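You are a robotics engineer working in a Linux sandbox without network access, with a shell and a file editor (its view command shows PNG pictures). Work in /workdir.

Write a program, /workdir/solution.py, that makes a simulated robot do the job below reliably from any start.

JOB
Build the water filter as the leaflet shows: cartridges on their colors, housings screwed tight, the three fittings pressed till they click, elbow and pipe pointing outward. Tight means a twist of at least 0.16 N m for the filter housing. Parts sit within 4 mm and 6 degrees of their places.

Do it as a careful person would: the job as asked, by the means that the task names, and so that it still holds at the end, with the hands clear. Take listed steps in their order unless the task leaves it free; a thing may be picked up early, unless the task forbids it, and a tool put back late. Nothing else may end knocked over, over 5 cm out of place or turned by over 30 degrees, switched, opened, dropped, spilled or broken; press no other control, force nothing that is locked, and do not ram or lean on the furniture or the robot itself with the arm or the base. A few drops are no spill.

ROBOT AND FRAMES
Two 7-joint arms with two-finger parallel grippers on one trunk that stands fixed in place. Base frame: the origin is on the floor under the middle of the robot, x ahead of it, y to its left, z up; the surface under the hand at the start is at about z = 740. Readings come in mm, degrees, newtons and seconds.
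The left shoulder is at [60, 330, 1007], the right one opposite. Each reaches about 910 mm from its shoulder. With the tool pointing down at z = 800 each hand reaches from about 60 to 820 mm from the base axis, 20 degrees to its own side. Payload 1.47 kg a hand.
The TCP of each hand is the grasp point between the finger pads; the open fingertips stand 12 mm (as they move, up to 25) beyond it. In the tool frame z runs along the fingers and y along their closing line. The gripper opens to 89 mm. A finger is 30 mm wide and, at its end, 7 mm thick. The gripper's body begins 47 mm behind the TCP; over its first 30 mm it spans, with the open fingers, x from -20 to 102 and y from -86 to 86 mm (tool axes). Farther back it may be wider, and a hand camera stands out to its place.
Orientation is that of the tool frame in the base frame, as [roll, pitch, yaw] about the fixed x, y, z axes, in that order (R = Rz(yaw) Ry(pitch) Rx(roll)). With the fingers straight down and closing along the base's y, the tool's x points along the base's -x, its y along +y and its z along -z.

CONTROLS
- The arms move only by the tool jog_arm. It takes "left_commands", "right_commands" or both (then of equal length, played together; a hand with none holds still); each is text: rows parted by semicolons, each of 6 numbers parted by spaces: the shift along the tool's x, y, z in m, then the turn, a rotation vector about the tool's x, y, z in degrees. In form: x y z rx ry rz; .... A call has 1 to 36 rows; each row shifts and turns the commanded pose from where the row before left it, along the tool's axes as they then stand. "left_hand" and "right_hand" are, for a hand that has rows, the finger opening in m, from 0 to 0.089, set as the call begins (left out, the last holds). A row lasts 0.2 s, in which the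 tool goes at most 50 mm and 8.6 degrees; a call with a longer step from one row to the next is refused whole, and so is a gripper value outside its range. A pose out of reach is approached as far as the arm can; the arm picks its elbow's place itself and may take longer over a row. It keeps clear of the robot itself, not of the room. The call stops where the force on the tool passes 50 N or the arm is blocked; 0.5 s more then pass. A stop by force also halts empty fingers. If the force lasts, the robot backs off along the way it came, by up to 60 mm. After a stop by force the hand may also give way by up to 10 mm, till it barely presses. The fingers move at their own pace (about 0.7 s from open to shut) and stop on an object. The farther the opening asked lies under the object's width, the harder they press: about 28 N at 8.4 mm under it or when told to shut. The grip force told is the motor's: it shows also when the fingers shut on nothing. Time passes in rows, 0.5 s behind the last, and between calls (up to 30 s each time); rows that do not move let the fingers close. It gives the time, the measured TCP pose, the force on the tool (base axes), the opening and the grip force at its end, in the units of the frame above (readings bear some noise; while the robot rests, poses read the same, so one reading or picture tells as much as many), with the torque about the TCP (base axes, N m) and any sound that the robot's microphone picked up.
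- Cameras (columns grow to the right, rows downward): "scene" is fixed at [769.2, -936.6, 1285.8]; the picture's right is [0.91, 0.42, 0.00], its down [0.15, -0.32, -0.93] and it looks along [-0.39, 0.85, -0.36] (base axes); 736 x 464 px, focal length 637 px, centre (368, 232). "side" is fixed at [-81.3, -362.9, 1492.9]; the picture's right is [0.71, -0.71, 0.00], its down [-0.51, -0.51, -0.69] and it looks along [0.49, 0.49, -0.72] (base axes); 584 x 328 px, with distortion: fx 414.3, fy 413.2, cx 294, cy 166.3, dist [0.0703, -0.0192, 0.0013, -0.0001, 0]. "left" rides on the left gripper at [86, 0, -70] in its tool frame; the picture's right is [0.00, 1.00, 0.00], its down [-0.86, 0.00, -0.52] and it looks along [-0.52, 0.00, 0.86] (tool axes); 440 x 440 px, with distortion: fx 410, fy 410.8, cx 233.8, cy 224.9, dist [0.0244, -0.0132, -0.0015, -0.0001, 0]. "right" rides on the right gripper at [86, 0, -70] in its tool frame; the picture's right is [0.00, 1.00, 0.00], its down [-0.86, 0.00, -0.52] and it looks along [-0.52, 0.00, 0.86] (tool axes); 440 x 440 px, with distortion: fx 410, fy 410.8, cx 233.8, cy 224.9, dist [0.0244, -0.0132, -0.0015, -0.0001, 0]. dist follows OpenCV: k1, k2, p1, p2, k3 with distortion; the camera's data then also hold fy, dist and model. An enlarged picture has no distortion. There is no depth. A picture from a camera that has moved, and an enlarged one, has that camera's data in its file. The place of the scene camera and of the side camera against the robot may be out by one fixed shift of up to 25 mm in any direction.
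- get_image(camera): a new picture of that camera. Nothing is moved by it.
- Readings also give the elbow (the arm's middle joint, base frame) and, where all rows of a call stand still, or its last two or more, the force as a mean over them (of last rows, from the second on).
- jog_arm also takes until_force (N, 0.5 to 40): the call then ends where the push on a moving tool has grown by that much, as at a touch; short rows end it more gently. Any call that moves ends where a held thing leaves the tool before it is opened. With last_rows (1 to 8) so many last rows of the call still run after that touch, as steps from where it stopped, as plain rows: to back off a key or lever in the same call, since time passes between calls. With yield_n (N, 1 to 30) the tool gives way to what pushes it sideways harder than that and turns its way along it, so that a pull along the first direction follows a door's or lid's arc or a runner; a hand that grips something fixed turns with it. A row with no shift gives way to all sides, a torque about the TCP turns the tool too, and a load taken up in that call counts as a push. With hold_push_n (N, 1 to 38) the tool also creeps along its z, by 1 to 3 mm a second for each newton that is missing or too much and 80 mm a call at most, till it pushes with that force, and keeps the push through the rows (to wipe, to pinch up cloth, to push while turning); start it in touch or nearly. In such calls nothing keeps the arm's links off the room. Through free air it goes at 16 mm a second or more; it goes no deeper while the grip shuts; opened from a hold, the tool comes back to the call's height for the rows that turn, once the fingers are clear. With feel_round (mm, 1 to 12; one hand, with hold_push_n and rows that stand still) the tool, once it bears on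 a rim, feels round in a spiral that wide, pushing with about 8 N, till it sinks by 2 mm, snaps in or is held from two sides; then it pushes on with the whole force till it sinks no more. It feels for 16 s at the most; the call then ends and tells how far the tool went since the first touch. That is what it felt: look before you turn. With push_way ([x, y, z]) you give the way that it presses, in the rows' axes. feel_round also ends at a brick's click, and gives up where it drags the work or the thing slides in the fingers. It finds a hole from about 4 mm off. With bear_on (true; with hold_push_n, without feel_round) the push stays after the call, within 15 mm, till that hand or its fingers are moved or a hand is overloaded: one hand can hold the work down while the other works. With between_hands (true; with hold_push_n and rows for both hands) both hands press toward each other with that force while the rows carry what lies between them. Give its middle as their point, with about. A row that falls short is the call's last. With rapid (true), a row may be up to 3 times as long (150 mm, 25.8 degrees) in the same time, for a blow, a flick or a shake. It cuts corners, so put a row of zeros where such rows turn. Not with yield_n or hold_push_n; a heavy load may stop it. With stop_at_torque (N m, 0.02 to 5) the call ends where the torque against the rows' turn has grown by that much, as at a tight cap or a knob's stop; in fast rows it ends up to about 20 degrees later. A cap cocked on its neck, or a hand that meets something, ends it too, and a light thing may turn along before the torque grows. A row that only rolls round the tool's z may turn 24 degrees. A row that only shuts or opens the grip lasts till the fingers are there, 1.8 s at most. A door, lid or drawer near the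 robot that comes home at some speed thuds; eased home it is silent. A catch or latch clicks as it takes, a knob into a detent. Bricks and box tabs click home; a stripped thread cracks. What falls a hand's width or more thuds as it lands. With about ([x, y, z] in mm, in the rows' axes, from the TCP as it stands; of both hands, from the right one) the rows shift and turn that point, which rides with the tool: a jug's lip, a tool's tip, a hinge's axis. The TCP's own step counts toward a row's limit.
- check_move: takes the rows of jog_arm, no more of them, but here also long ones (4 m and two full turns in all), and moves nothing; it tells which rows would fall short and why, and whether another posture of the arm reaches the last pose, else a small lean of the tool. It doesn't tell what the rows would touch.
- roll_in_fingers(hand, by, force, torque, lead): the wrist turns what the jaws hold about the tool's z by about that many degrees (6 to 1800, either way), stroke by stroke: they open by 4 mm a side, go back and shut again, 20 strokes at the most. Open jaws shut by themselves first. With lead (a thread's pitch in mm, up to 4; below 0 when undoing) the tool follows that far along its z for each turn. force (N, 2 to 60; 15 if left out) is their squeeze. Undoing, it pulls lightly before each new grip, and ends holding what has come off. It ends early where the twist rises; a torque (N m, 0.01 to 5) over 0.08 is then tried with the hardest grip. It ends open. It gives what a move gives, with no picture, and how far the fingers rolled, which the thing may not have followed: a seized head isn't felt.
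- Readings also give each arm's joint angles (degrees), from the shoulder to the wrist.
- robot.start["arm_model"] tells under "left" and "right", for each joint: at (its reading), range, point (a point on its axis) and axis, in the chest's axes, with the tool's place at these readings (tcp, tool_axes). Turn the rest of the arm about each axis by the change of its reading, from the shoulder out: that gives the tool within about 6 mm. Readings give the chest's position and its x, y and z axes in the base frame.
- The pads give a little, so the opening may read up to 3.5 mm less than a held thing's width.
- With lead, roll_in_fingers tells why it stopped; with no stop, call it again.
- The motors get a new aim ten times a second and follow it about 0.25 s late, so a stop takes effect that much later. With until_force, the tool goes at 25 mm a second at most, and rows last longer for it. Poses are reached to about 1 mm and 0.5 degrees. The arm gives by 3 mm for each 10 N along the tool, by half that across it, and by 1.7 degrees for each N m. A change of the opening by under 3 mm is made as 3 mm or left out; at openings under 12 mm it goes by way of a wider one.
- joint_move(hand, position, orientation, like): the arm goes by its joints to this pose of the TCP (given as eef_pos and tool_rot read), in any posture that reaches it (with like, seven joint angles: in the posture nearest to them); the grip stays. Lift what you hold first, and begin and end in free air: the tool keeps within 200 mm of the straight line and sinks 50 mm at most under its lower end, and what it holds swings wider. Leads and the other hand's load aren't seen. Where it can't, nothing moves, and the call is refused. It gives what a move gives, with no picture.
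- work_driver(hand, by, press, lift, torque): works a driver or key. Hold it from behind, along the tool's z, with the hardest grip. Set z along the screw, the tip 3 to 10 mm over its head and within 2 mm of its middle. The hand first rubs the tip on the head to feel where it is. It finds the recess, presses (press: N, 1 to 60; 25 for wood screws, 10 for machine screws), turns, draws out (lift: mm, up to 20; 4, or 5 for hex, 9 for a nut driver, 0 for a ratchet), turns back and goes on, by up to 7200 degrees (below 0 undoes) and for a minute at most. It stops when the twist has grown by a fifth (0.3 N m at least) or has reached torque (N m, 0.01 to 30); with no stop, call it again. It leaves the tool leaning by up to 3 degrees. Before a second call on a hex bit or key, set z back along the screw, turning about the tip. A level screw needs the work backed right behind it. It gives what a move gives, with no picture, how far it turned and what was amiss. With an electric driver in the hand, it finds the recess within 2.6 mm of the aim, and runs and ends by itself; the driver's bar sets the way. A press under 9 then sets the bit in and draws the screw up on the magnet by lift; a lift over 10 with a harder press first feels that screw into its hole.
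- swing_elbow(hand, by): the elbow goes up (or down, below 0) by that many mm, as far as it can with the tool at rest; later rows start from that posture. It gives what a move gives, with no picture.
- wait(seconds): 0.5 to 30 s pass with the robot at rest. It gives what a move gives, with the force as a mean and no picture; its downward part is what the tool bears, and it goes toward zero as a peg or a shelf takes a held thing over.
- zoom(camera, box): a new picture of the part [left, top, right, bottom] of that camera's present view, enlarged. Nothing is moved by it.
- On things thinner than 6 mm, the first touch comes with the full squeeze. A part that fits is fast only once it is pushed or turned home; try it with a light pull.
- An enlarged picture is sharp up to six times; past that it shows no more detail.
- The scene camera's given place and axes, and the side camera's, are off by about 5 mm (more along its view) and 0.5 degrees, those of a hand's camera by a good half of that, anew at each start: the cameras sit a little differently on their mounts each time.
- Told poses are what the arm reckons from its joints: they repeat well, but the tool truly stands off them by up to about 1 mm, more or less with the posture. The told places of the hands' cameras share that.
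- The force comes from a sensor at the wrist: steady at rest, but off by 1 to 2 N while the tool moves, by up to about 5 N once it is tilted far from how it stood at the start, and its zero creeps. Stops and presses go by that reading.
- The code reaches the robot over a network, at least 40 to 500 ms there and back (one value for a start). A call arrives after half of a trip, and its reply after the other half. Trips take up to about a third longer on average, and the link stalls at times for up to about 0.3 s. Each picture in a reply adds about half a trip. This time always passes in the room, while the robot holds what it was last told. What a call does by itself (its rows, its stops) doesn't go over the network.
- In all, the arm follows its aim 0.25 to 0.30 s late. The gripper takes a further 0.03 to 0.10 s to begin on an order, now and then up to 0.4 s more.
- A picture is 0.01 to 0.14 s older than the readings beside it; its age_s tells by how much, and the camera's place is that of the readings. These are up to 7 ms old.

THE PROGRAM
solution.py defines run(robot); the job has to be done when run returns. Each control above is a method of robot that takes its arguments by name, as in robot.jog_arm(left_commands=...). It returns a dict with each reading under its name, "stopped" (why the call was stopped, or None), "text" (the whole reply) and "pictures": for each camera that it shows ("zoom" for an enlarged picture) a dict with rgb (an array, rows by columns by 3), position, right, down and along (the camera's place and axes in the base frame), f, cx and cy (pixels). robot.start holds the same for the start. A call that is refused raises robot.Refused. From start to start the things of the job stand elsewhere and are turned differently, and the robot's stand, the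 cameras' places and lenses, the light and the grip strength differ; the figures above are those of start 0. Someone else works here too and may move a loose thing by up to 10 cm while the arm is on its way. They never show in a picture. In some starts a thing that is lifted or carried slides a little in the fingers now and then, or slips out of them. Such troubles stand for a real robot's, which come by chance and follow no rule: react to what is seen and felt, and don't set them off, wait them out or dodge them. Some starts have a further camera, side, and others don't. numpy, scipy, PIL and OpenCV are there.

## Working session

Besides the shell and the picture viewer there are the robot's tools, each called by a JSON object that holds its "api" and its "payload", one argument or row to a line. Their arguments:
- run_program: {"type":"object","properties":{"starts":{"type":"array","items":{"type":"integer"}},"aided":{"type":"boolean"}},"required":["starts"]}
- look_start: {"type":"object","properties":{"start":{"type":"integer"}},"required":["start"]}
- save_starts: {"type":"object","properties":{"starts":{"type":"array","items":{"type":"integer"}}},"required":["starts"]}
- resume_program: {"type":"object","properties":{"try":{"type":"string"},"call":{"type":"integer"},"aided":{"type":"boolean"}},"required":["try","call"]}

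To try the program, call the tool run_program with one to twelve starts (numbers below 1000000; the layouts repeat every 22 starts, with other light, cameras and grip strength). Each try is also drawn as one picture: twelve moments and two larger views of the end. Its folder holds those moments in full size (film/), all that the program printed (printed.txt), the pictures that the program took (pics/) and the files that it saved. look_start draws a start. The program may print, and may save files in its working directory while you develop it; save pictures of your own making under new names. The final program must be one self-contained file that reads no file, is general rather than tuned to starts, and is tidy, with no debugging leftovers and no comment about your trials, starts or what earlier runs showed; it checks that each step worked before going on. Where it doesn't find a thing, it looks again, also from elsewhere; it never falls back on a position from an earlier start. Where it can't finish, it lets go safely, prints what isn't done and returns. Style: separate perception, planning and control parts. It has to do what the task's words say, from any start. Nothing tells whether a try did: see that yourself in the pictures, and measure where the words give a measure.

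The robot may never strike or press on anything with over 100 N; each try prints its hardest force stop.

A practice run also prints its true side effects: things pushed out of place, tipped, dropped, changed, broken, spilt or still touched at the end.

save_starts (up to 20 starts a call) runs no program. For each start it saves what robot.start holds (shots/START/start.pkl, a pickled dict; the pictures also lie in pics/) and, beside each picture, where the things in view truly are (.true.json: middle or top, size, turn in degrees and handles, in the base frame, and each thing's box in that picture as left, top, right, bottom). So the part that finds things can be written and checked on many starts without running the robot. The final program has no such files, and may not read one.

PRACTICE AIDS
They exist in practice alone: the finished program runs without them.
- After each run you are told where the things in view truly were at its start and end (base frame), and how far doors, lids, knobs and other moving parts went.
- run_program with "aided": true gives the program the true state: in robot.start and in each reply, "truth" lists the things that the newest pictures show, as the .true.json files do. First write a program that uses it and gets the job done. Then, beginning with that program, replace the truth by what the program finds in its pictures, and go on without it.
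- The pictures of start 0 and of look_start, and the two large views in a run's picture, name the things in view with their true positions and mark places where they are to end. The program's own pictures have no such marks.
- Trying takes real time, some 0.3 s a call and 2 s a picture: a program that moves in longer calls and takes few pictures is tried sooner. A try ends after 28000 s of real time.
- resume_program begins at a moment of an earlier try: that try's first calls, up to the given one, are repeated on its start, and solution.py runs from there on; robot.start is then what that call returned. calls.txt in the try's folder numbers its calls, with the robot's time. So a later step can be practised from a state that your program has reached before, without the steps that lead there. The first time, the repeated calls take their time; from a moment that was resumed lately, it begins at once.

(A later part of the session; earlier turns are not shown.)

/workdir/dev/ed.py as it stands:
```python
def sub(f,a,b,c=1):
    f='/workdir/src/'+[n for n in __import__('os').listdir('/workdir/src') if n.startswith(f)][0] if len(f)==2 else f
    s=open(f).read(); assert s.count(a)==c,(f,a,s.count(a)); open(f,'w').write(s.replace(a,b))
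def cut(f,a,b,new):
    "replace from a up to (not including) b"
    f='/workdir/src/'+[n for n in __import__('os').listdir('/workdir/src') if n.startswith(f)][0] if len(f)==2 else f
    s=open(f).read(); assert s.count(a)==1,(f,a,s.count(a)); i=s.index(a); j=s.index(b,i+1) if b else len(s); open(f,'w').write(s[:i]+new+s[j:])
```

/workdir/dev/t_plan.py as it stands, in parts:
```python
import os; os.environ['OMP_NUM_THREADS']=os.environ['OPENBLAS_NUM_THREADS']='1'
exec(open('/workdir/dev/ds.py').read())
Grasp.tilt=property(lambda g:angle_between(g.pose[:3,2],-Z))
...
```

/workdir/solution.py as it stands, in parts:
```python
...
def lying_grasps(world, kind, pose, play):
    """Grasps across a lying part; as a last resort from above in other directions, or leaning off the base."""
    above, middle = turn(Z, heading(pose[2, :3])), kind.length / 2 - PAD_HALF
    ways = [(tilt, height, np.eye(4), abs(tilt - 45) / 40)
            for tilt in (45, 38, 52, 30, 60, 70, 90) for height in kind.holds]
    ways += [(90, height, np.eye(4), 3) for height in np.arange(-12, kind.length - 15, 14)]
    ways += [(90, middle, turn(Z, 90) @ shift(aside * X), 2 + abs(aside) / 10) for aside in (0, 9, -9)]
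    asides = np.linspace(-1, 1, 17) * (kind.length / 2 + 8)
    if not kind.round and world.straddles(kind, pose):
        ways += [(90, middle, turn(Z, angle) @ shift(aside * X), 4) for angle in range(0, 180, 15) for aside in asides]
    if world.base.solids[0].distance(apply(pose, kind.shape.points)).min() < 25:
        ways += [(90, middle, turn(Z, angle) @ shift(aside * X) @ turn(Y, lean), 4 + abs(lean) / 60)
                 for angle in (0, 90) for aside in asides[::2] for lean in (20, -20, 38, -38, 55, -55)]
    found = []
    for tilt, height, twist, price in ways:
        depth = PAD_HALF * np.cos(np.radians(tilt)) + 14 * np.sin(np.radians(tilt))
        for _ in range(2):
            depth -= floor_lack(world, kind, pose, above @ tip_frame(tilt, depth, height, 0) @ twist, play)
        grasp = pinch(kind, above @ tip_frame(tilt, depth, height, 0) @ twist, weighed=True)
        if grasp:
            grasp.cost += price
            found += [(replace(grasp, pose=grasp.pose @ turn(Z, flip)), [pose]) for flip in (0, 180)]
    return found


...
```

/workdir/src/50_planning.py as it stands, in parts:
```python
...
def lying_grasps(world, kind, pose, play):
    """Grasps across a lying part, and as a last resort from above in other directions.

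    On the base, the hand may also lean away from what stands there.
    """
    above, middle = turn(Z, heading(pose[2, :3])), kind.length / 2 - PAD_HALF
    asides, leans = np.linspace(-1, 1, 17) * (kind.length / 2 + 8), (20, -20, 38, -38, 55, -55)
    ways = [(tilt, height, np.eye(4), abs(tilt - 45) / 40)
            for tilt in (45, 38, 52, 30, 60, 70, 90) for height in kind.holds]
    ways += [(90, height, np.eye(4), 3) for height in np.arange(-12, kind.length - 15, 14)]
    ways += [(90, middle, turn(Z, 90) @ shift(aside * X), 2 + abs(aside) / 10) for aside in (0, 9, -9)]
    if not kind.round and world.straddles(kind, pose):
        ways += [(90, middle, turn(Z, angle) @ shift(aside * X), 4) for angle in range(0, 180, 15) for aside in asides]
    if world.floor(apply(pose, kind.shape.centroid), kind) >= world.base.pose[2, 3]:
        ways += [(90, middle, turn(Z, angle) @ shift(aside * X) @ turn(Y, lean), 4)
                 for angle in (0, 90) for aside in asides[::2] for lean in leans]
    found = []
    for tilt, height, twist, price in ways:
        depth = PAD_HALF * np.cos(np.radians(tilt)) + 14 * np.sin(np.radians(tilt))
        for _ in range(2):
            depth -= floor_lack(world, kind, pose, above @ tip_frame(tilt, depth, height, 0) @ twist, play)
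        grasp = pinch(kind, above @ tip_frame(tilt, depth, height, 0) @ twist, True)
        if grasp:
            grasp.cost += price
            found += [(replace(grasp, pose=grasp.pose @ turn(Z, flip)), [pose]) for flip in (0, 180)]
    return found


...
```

```bash
cd /workdir && cat src/60_control.py src/65_scout.py
```

```text
# =============================================================================
# Control: the arms
# =============================================================================

class Setback(Exception):
    """Something went wrong that a fresh look and another try may mend."""


class Refusal(Setback):
    """The robot didn't take a call."""


class OutOfReach(Setback):
    """The arm can't get to a posture."""


class Bump(Setback):
    """The hand met something that it didn't know of."""


class Rig:
    """The link to the robot, with its newest readings and the sounds heard so far."""

    def __init__(self, robot):
        self.robot, self.reading, self.sounds = robot, dict(robot.start), []
        chest = make_pose(np.array(self.reading["chest axes"]).T, self.reading["chest position"])
        self.arms = [Arm(self, hand, Chain(self.reading["arm_model"][hand], chest)) for hand in HANDS]

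    def call(self, control, **arguments):
        try:
            reply = getattr(self.robot, control)(**arguments)
        except self.robot.Refused as refusal:
            raise Refusal(f"{control} was refused: {refusal}") from refusal
        self.reading.update(reply)
        self.sounds += [str(reply["heard"])] if reply.get("heard") else []
        return reply


class Arm:
    """One arm with its gripper and its camera; all poses are given in the base frame."""

    def __init__(self, rig, hand, chain):
        self.rig, self.hand, self.chain, self.camera = rig, hand, chain, Camera()
        self.load = self.grasp = None       # the part that the hand carries, and how
        self.idle = np.zeros(3)             # the force that it read before it last felt for something
        side = np.sign(chain.shoulder[1])
        aside = shift(chain.shoulder + (230, side * 110, 115)) @ turn(Z, 180 + side * 25) @ FINGERS_DOWN
        self.parking = chain.postures(aside[None])[0][0]

    def _read(self, name):
        return np.array(self.rig.reading[f"{self.hand}_{name}"], float)

    @property
    def pose(self):
        rotation = Rotation.from_euler("xyz", self._read("tool_rot"), degrees=True)
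        return make_pose(rotation.as_matrix(), self._read("eef_pos"))

    @property
    def joints(self):
        return np.radians(self._read("joint angles"))

    @property
    def opening(self):
        return float(np.clip(self._read("opening"), 0, FULL_OPENING))

    @property
    def force(self):
        return self._read("contact_force")

    @property
    def torque(self):
        return self._read("torque")

    def hold(self, thing, pose, grasp):
        """Notes that the fingers hold a part that is in this pose now."""
        self.load, self.grasp = thing, replace(grasp, pose=inverse(pose) @ self.pose, width=self.opening)
        thing.pose = pose

    def _command(self, control, **arguments):
        """Calls a control that moves and keeps track of the load; tells why it was stopped, if it was."""
        stopped = self.rig.call(control, **arguments)["stopped"]
        if self.load is not None:
            thing = self.load
            thing.pose = self.pose @ inverse(self.grasp.pose)
            if stopped or self.opening < self.grasp.width - 6:
                self.rest()
            if self.opening < 3:
                self.load, thing.doubted = None, True
                raise Setback(f"the {thing.kind.name} slipped out of the fingers")
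            if self.opening < self.grasp.width - 6:
                self.grasp = replace(self.grasp, width=self.opening)
                raise Setback(f"the {thing.kind.name} shifted in the fingers")
        return stopped

    def jog(self, poses, opening=None, **options):
        """Plays one row for each pose; tells why that was stopped, if it was."""
        if opening is not None:
            options[f"{self.hand}_hand"] = opening / 1000
        steps = [inverse(before) @ after for before, after in itertools.pairwise([self.pose, *poses])]
        rows = [" ".join(f"{number:.6f}" for number in
                         np.r_[step[:3, 3] / 1000, np.degrees(rotation_vector(step[:3, :3]))]) for step in steps]
        for end in reversed(range(len(rows), 0, -36)):
            options[f"{self.hand}_commands"] = ";".join(rows[max(end - 36, 0):end])
            stopped = self._command("jog_arm", **options)
            if stopped:
                return stopped
        return None

    def move(self, target, stride=20.0, **options):
        """Goes straight to the target, by at most `stride` mm a row."""
        return self.jog(straight(self.pose, target, stride), **options)

    def feel(self, target, force, slow=10.0, stride=1.7):
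        """Goes toward the target till it meets this force, by short strides over the last `slow` mm.

        Tells whether it met the force.
        """
        self.rest()
        self.idle, way = self.force, np.linalg.norm(target[:3, 3] - self.pose[:3, 3])
        near = shift(min(slow, way) * unit(self.pose[:3, 3] - target[:3, 3])) @ target
        stopped = self.jog(straight(self.pose, near, 5.0) + straight(near, target, stride), until_force=force)
        return bool(stopped) or np.linalg.norm(self.force - self.idle) > 0.8 * force

    def feel_round(self):
        """Feels in a spiral for the hole under the held part, then gives way to what pushes it sideways."""
        self.jog([self.pose] * 2, hold_push_n=8, feel_round=4, push_way=(-self.pose[2, :3]).tolist())
        for _ in range(5):
            push = (self.force - self.idle) * (1, 1, 0)
            if np.linalg.norm(push) < 2:
                break
            self.move(shift(push / 3.5) @ self.pose, stride=1)

    def wind(self, centre, angle, lead=0.0, **options):
        """Turns about the vertical through the centre, anticlockwise from above; tells how far it got."""
        start = self.pose
        angles = np.linspace(0, angle, int(np.ceil(abs(angle) / 8.4)) + 1)[1:]
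        self.jog([shift(0, 0, lead * part / 360) @ turn(Z, part, centre) @ start for part in angles], **options)
        return wrap(heading((self.pose @ inverse(start))[:3, 0]) - angle / 2) + angle / 2

    def swing(self, joints):
        """Goes to a posture by the joints; a refused leg is halved, and at last played as rows."""
        tool = self.chain.forward(joints)[0][0]
        angles = Rotation.from_matrix(tool[:3, :3]).as_euler("xyz", degrees=True)
        try:
            return self._command("joint_move", hand=self.hand, position=tool[:3, 3].tolist(),
                                 orientation=angles.tolist(), like=np.degrees(joints).tolist())
        except Refusal:
            if np.degrees(np.abs(joints - self.joints).max()) > 25:
                return self.swing((self.joints + joints) / 2) or self.swing(joints)
            poses = [self.pose, *self.chain.forward(np.linspace(self.joints, joints, 4)[1:])[0]]
            return self.jog([pose for pair in itertools.pairwise(poses) for pose in straight(*pair, 30.0)])

    def back_off(self, opening):
        """Opens the fingers and draws the hand back along its own axis."""
        self.load = None
        self.set_opening(opening)
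        self.move(self.pose @ shift(0, 0, -APPROACH), stride=10)

    def set_opening(self, opening):
        self.jog([self.pose], opening)

    def rest(self):
        self.rig.call("wait", seconds=0.5)

    def idle_twist(self):
        """The torque about the vertical that the resting hand reads."""
        twists = []
        for _ in range(3):
            self.rest()
            twists.append(self.torque[2])
        return np.median(twists)

    def look(self):
        """A picture from the resting hand."""
        self.rest()
        reply = self.rig.call("get_image", camera=self.hand)
        return View(reply["pictures"][self.hand], self.camera, self.pose, self.opening)


class Motion:
    """Takes one hand at a time over the table, while the other waits at the side."""

    def __init__(self, planner):
        self.planner = planner

    def travel(self, arm, joints, opening=None):
        """Swings the arm to a posture; an empty hand ends there at the given opening."""
        for other in self.planner.arms:
            if other is not arm:
                self.park(other)
        self.planner.active = arm
        self._swing(arm, joints, opening)

    def park(self, arm):
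        if np.abs(arm.joints - arm.parking).max() > 0.15:
            self._swing(arm, arm.parking)

    def _swing(self, arm, joints, opening=None):
        room = self.planner.room(arm, (arm.load,), parked=False)
        if opening is not None and opening < arm.opening - 3:
            if room.clearance(apply(arm.pose, hand_points(round(opening))[0])[None])[0] > 3:
                arm.set_opening(opening)
        load = None if arm.load is None else apply(inverse(arm.pose), arm.load.points)
        stops = route(arm.chain, room, arm.joints, joints, arm.opening, load)
        if stops is None:
            raise OutOfReach(f"the {arm.hand} arm has no free way")
        for stop in stops:
            stopped = arm.swing(stop)
            if stopped:
                raise Bump(f"the {arm.hand} arm was stopped on its way: {stopped}")
            if np.linalg.norm((arm.pose - arm.chain.forward(stop)[0][0])[:3, 3]) > 12:
                raise OutOfReach(f"the {arm.hand} arm fell short")
        if opening is not None and abs(opening - arm.opening) > 2:
            arm.set_opening(opening)

# =============================================================================
# Control: looking around
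# =============================================================================

SURVEY_HEIGHT = 1230.0
SURVEY_SPOTS = {"right": [(340, -30), (620, -30), (620, -260), (340, -260)],
                "left": [(340, 430), (620, 430), (620, 200), (340, 200)]}
SURVEY_OFFSETS = [(0, 0, 0), (-60, 70, -60), (50, -70, -40)]


class Scout:
    """Takes the hands' cameras to where they are needed, and keeps the world up to date."""

    def __init__(self, world, planner, motion):
        self.world, self.planner, self.motion = world, planner, motion

    def survey(self, offset=(0, 0, 0)):
        """Pictures of the whole table from above."""
        views = []
        for arm in self.planner.arms[::-1]:
            for spot in SURVEY_SPOTS[arm.hand]:
                tool = camera_tool(np.add((*spot, SURVEY_HEIGHT), offset), -Z, -X)
                joints, costs = solve_postures(arm.chain, self.planner.room(arm), tool[None], ())
                if costs[0] < np.inf:
                    views += self._views_from(arm, joints[0])
        return views

    def look_at(self, point, reach):
        """Two pictures of the point from that far: one from above and one aslant."""
        views = []
        for slant, azimuths in ((0, (0,)), (28, range(0, 360, 45))):
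            found = self.planner.lookout(point, reach, slant, azimuths)
            if found:
                views += self._views_from(*found)
        return views

    def _views_from(self, arm, joints):
        """A picture from this posture, or none if the arm doesn't get there."""
        try:
            self.motion.travel(arm, joints, FULL_OPENING)
        except OutOfReach:
            return []
        return [arm.look()]

    def take_stock(self):
        """Finds what is on the table; parts that show poorly are noted for a closer look."""
        world, views = self.world, self.survey()
        for arm in self.planner.arms:
            calibrate(arm.camera, [view for view in views if view.camera is arm.camera])
        offsets = SURVEY_OFFSETS[1:]
        while not self._detect(world.board, views):
            if not offsets:
                raise Setback("the board can't be found")
            views += self.survey(offsets.pop(0))
        world.table_edge = find_table_edge(world.board.pose, views)
        self._detect(world.leaflet, views)
        for thing in (world.base, *world.parts):
            thing.doubted = self._detect(thing, views) < SURE_RATING or thing.leans

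    def read_colours(self):
        """The colours of the sockets, from a closer look at the base."""
        base = self.world.base
        if base.doubted:
            self.locate(base)
        views = self.look_at(base.middle, 400)
        self.confirm(base, views)
        return socket_colours(self.world, views)

    def review(self):
        """Checks that all things that are loose and uncovered are still where they were."""
        world, views = self.world, self.survey()
        for thing in world.things(but=(world.board, world.holder, world.leaflet)):
            if not (thing.fast or thing in world.stack(thing.pose)[:-1]):
                thing.doubted |= track(world, thing, views)[0] < LEAST_RATING

    def confirm(self, thing, views):
        """Refits a thing to close pictures; a setback if they don't show it there, or in that attitude."""
        world, kind = self.world, thing.kind
        score, pose = track(world, thing, views)
        thing.doubted = True
        if score < LEAST_RATING * (0.75 if thing.mounted or thing.inspected else 1):
            thing.refuted.append(thing.pose)
            raise Setback(f"the {kind.name} isn't where it was")
        if kind in PARTS and not (thing.mounted or thing.inspected):
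            merit, rival = detect(world, thing, views, search_area(world, thing, thing.middle, 25))
            if merit > score + 0.06 and mismatch(kind, pose, rival) > 4:
                raise Setback(f"the {kind.name} needs a second look")
        world.put(thing, spun(pose, thing.pose) if kind.round else pose)

    def confirm_base(self, view):
        """The same for the base, of which a picture may show too little to count against it."""
        world, base = self.world, self.world.base
        if view.shows(apply(base.pose, BASE.shape.spots), world.solids(but=(base,))).sum() >= 3:
            return self.confirm(base, [view])
        score, pose = track(world, base, [view])
        if score >= SURE_RATING:
            world.put(base, pose)

    def confirm_under(self, pose, view):
        """The same for the part over which another is to be set down in this pose."""
        world = self.world
        for part in world.stack(pose)[-1:]:
            if share_shown(part.kind, part.pose, [view], world.solids(but=(part, world.base))) > 0.4:
                self.confirm(part, [view])

    def locate(self, thing, seat=None):
        """Looks for a thing around where it was and in its seat, then over the whole table."""
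        if thing.pose is not None:
            if thing.mounted:
                seat = thing.pose
            else:
                thing.pose = self.world.settled(thing.kind, thing.pose)
            if self._locate_near(thing, 150, seat, SURE_RATING if thing.inspected else LEAST_RATING):
                return
        for offset in SURVEY_OFFSETS:
            views = self.survey(offset)
            for _ in range(2):
                if not self._detect(thing, views, least=0.8 * LEAST_RATING):
                    break
                if self._locate_near(thing, 40, seat, LEAST_RATING):
                    return
                thing.refuted.append(thing.pose)
        thing.refuted = []
        if thing is not self.world.base:
            thing.pose, thing.doubted = None, False
        raise Setback(f"the {thing.kind.name} can't be found")

    def _locate_near(self, thing, reach, seat, least):
        middle, thing.mounted = thing.middle, False
        views = self.look_at(middle, 250 + reach + thing.kind.shape.solids[0].reach / 2)
        if not views:
            return False
        score, pose = (0.0, None) if seat is None else track_mounted(self.world, thing, seat, views)
        if self._detect(thing, views, middle, reach, max(least, score + 0.1)):
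            thing.inspected = thing.kind in PARTS
            return True
        if score >= LEAST_RATING:
            self.world.put(thing, pose)
            thing.mounted = True
        return thing.mounted

    def _detect(self, thing, views, middle=None, reach=None, least=LEAST_RATING):
        """Puts the thing where the pictures show it best; gives its rating, or 0 if that is too low."""
        score, pose = detect(self.world, thing, views, search_area(self.world, thing, middle, reach))
        if score < least:
            return 0.0
        self.world.put(thing, pose)
        return score
```

```bash
cd /workdir && python3 - <<'E'
import sys
sys.path.insert(0,'/workdir/dev')
from ed import *
sub('50',"@ twist, True)","@ twist, weighed=True)")
E
cat dev/t_plan.py | head -60; cat dev/debug.py; cat dev/lib.py
```

```text
import os; os.environ['OMP_NUM_THREADS']=os.environ['OPENBLAS_NUM_THREADS']='1'
exec(open('/workdir/dev/ds.py').read())
Grasp.tilt=property(lambda g:angle_between(g.pose[:3,2],-Z))
class FakeArm:
    def __init__(s,hand,st):
        chest=make_pose(np.array(st["chest axes"]).T,st["chest position"]); s.hand=hand; s.chain=Chain(st['arm_model'][hand],chest)
        side=1 if hand=='left' else -1
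        s.parking=s.chain.postures((shift(290,side*440,1120)@turn(Z,180+side*25)@FINGERS_DOWN)[None])[0][0]; s.joints=s.parking
st=pickle.load(open('/workdir/shots/0/start.pkl','rb'))
def sim(w,name):
    arms=[FakeArm(h,st) for h in HANDS]; P=Planner(w,arms); line=f'{name}: '; t0=time.time()
    for stp in leaflet_steps(('white','black','orange')):
        kind=stp.kind; goal=replace(stp.target,pose=w.base.pose@stp.target.pose)
        cands=sorted([p for p in w.parts if p.kind is kind and not p.mounted],key=lambda p:np.linalg.norm(p.middle-goal.pose[:3,3]))
        for step in range(4):
            t1=time.time()
            for th in cands:
                m=P.plan(th,goal)
                if m: break
            if not m: line+=f'{kind.name[:3]}:NONE '; th.pose=goal.pose; break
            cands=[th]; arm=m.pick.arm; ch=arm.chain
            if P.active not in (None,arm): P.active.joints=P.active.parking
            P.active=arm
            q=ch.follow(m.pick.joints,(m.pick.tool@shift(0,0,-APPROACH))[None])[0][0]
            a=route(ch,P.room(arm),arm.joints,q,m.pick.grasp.opening)
            q0=ch.follow(m.pick.joints,(shift(0,0,45)@m.pick.tool)[None])[0][0]; q1=ch.follow(m.place.joints,(shift(0,0,m.target.entry+HOVER)@m.place.tool)[None])[0][0]
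            b=route(ch,P.room(arm,(th,)),q0,q1,m.pick.grasp.width,apply(inverse(m.pick.grasp.pose),kind.shape.points))
            arm.joints=ch.follow(m.place.joints,(m.place.tool@shift(0,0,-APPROACH))[None])[0][0]
            th.pose=m.place.pose
            tag='' if m.target is goal else '~' if m.target.entry else '>'+('S' if th.pose[2,2]>.5 else 'L')
            line+=f'{kind.name[:3]}{tag}{arm.hand[0].upper()}{m.pick.grasp.tilt:.0f}c{m.cost:.0f}{"" if a is not None and b is not None else "[NOROUTE]"}{f"({time.time()-t1:.0f}s)" if time.time()-t1>8 else ""} '
            if m.target.entry: break
        else: line+='LOOP '; th.pose=goal.pose
        th.mounted=True
        for k in range(5):
            if kind.round or abs(wrap(heading(goal.pose[:3,0])-heading(th.pose[:3,0])))<3: break
            f=P.aligning(th,th.pose,goal.pose)
            if not f: line+='turn:NONE '; break
            line+=f'turn{f[0].grasp.tilt:.0f}/{f[1]:.0f} '; th.pose=turn(Z,f[1],th.pose[:3,3])@th.pose
        if kind is HOUSING:
            t1=time.time(); f=P.turning(th,th.pose,-STROKE); line+=f'scr{f[0].grasp.tilt:.0f}/{-f[1]:.0f}({time.time()-t1:.0f}s) ' if f else 'scr:NONE '
        th.pose=goal.pose
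        if kind in (KNOB,ELBOW,PIPE):
            b=P.pressing(th); line+=f'press{b.grasp.tilt:.0f}c{b.cost:.0f} ' if b else 'press:NONE '
    return line+f't={time.time()-t0:.0f}'
def one(s): return sim(load_world(s),s)
if __name__=='__main__':
    for l in pmap(one,[int(a) for a in sys.argv[1:]] or [start_of(p) for p in DATA if start_of(p) not in (22,23,25)]): print(l,flush=True)

# ---- development instrumentation (not part of the final program)
import pickle as _pickle, time as _time, traceback as _tb
np.set_printoptions(precision=1, suppress=True, linewidth=200)
Grasp.tilt=property(lambda g:angle_between(g.pose[:3,2],-Z))
SHOTS=[]; STATE={'job':None,'tag':'','n':0,'truth':None,'sum':[],'after':None}; _LOG=open('log.txt','w')
def _t(): return f"[{STATE['n']}|{STATE['job'].rig.reading.get('time_s',0):.0f}]"
def log(*a): print(_t(),*a,file=_LOG,flush=True)
def note(s): STATE['sum'].append(s)
_call=Rig.call
def _logged_call(self,control,**a):
    try: r=_call(self,control,**a)
    except Refusal as e: log('   REFUSED',str(e)[:150]); note('ref'); raise
    STATE['n']+=1
    if r.get('truth') is not None: STATE['truth']=r['truth']
    hand=a.get('hand') or ('left' if 'left_commands' in a else 'right' if 'right_commands' in a else None)
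    if r.get('heard'): note(str(r['heard']))
    if hand and (control!='joint_move' or r.get('stopped') or r.get('heard')):
        arm=self.arms[hand=='right']; opts={k:v for k,v in a.items() if not k.endswith('commands') and k not in('hand','push_way','position','orientation','like')}
        ex={k:v for k,v in r.items() if not k.startswith(('left','right','chest','text','pictures','truth','time','stopped ')) and v is not None}
        log('   .',control[:4],opts,arm.pose[:3,3],'F',arm.force,'M',arm.torque.round(2).tolist(),'o',arm.opening,str(ex)[:330].replace("the force on the tool changed by as much as was asked; the commanded pose now lies ","TOUCH "))
    elif r.get('heard'): log('   heard',r['heard'])
    if STATE['after']: STATE['after'](self,control,a,r)
    return r
Rig.call=_logged_call
_look=Arm.look
def _logged_look(self,*a):
    v=_look(self,*a); w=STATE['job'].world
    SHOTS.append(dict(n=STATE['n'],tag=STATE['tag'],hand=self.hand,rgb=cv2.imencode('.png',v.rgb)[1],focal=v.focal,centre=v.centre,tool=v.tool,opening=v.opening,correction=self.camera.correction,grey=self.camera.grey,
        world=[(t.kind.name,t.pose,t.mounted) for t in (w.board,w.holder,w.leaflet,w.base,*w.parts)],truth=STATE['truth'],load=self.load and w.parts.index(self.load)))
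    return v
Arm.look=_logged_look
def _near(kind,pose):
    tr=[t for t in STATE['truth'] or [] if all(w in t['name'] for w in kind.name.split())]
    if not tr or pose is None: return ''
    m=apply(pose,kind.shape.middle); t=min(tr,key=lambda t:np.linalg.norm(m-t['centre']))
    return f"true{t['centre']} tilt{t.get('tilt')} yaw{t.get('yaw')}"
def _step(a,b,kind):
    if a is None or b is None: return ''
    d=difference(b,a,kind.shape.middle); return f"d{d[:3]} r{np.degrees(d[3:])}"
_track=track
def track(world,thing,views):
    r,p=_track(world,thing,views)
    if not thing.mounted: log('  track',thing.kind.name,f'{r:.2f}',apply(p,thing.kind.shape.middle),_step(thing.pose,p,thing.kind),_near(thing.kind,p))
    return r,p
_track_mounted=track_mounted
def track_mounted(world,thing,seat,views):
    r,p=_track_mounted(world,thing,seat,views); log('  mounted',thing.kind.name,f'{r:.2f}',apply(p,thing.kind.shape.middle),_step(seat,p,thing.kind),f'head{heading(p[:3,0]):.1f}',_near(thing.kind,p)); return r,p
_detect=detect
def detect(world,thing,views,search):
    t0=_time.process_time(); r,p=_detect(world,thing,views,search); log('  detect',thing.kind.name,f'{r:.2f}',None if p is None else (apply(p,thing.kind.shape.middle),p[2,:3].round(2).tolist()),f'{_time.process_time()-t0:.0f}s'); return r,p
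_fit_held=fit_held
def fit_held(kind,pose,view,*a,**k):
    p=_fit_held(kind,pose,view,*a,**k); T=inverse(view.tool); log('  held',kind.name,f'{edge_support(kind.shape,p,[view])[0]:.2f}',apply(p,kind.shape.middle),'in tool',_step(T@pose,T@p,kind),_near(kind,p))
    if mismatch(kind,pose,p)>3: note(f'slid{mismatch(kind,pose,p):.0f}')
    return p
def _wrap(cls,name,describe,short=None):
    f=getattr(cls,name)
    def g(self,*a,**k):
        old=STATE['tag']; STATE['tag']=name; log(name.upper(),describe(*a,**k))
        if short: note(short(*a,**k))
        try: return f(self,*a,**k)
        except Setback as e:
            if not hasattr(e,'told'): log('SETBACK',e); e.told=True; note(f"<<{STATE['n']}:{str(e)[:60]}>>")
            raise
        finally: STATE['tag']=old
    setattr(cls,name,g)
def _reach(r): return f"{r.arm.hand} tilt{r.grasp.tilt:.0f} w{r.grasp.width:.0f} h{r.grasp.pose[2,3]:.0f} play{r.grasp.play} c{r.cost:.1f} at{r.tool[:3,3]} z{r.tool[:3,2].round(2).tolist()} q{np.degrees(r.joints).round().astype(int)}"
def _to(m): return '' if m.target.entry and not m.target.headings else '~' if m.target.entry else '>S' if m.target.pose[2,2]>.5 else '>L'
_wrap(Hands,'carry',lambda th,m:f"{th.kind.name} {_to(m)} cost {m.cost:.1f}",lambda th,m:f"{th.kind.name[:3]}{_to(m)}{m.pick.arm.hand[0].upper()}{m.pick.grasp.tilt:.0f}")
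_wrap(Hands,'approach',lambda th,r,*a,**k:_reach(r))
_wrap(Hands,'place',lambda r,t,*a,**k:_reach(r))
_wrap(Hands,'_lower',lambda a,p,t,search:'',None)
for _n in ('screw','press','align'): _wrap(Hands,_n,lambda th,*a,**k:th.kind.name,lambda th,*a,_n=_n,**k:_n[:3].upper())
_wrap(Hands,'shove',lambda th,r,w:f'{th.kind.name} {w}',lambda *a:'SHOVE'); _wrap(Hands,'put_aside',lambda a:'',lambda a:'ASIDE'); _wrap(Scout,'review',lambda:'',lambda:'REVIEW')
_wrap(Scout,'locate',lambda th,*a,**k:th.kind.name,lambda th,*a,**k:'LOC-'+th.kind.name[:3])
_wrap(Job,'advance',lambda s:s.kind.name); _wrap(Job,'prepare',lambda:'')
_low=Hands._lower
def _lower(self,arm,pose,target,search):
    ok=_low(self,arm,pose,target,search); m=arm.pose[2,3]-(pose@arm.grasp.pose)[2,3]; log('  lowered',ok,f'missing {m:.1f}')
    if not ok: note(f'miss{m:.0f}')
    return ok
Hands._lower=_lower
_tig=Hands._tighten
def _tighten(self,*a):
    d,t=_tig(self,*a); log('  stroke',f'{d:.0f} {t:.2f}')
    if t>.1: note(f"{STATE['job'].occupant(STATE['job'].pending()[0]).wound-d:.0f}/{t:.2f}")
    return d,t
Hands._tighten=_tighten
_edge=find_table_edge
def find_table_edge(*a):
    e=_edge(*a); log('edge',round(e)); return e
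_colours=socket_colours
def socket_colours(*a):
    c=_colours(*a); log('colours',c)
    if c!=('white','black','orange'): note(str(c))
    return c
def run(robot):
    t0=_time.time(); job=STATE['job']=Job(robot)
    try: job.build()
    except Exception: print(_tb.format_exc()[-1200:])
    finally:
        _pickle.dump(SHOTS,open('shots.pkl','wb')); log('END real',round(_time.time()-t0),'cpu',round(_time.process_time()),'pics',len(SHOTS))
        print(' '.join(STATE['sum']),f'| real {_time.time()-t0:.0f} cpu {_time.process_time():.0f}')
import glob,os,sys
def source(names=None):
    fs=sorted(glob.glob('/workdir/src/*.py'))
    if names: fs=[f for f in fs if os.path.basename(f)[:2] in names]
    return ''.join(open(f).read() for f in fs)
def load(g,names=None):
    import types
    for f in sorted(glob.glob('/workdir/src/*.py')):
        if names and os.path.basename(f)[:2] not in names: continue
        exec(compile(open(f).read(),f,'exec'),g)
if __name__=='__main__':
    s=source()
    for e in sys.argv[1:]: s+='\n'+open(e).read()
    open('/workdir/solution.py','w').write(s.rstrip('\n')+'\n'); compile(s,'solution.py','exec'); print(len(s.splitlines()),'lines')
```

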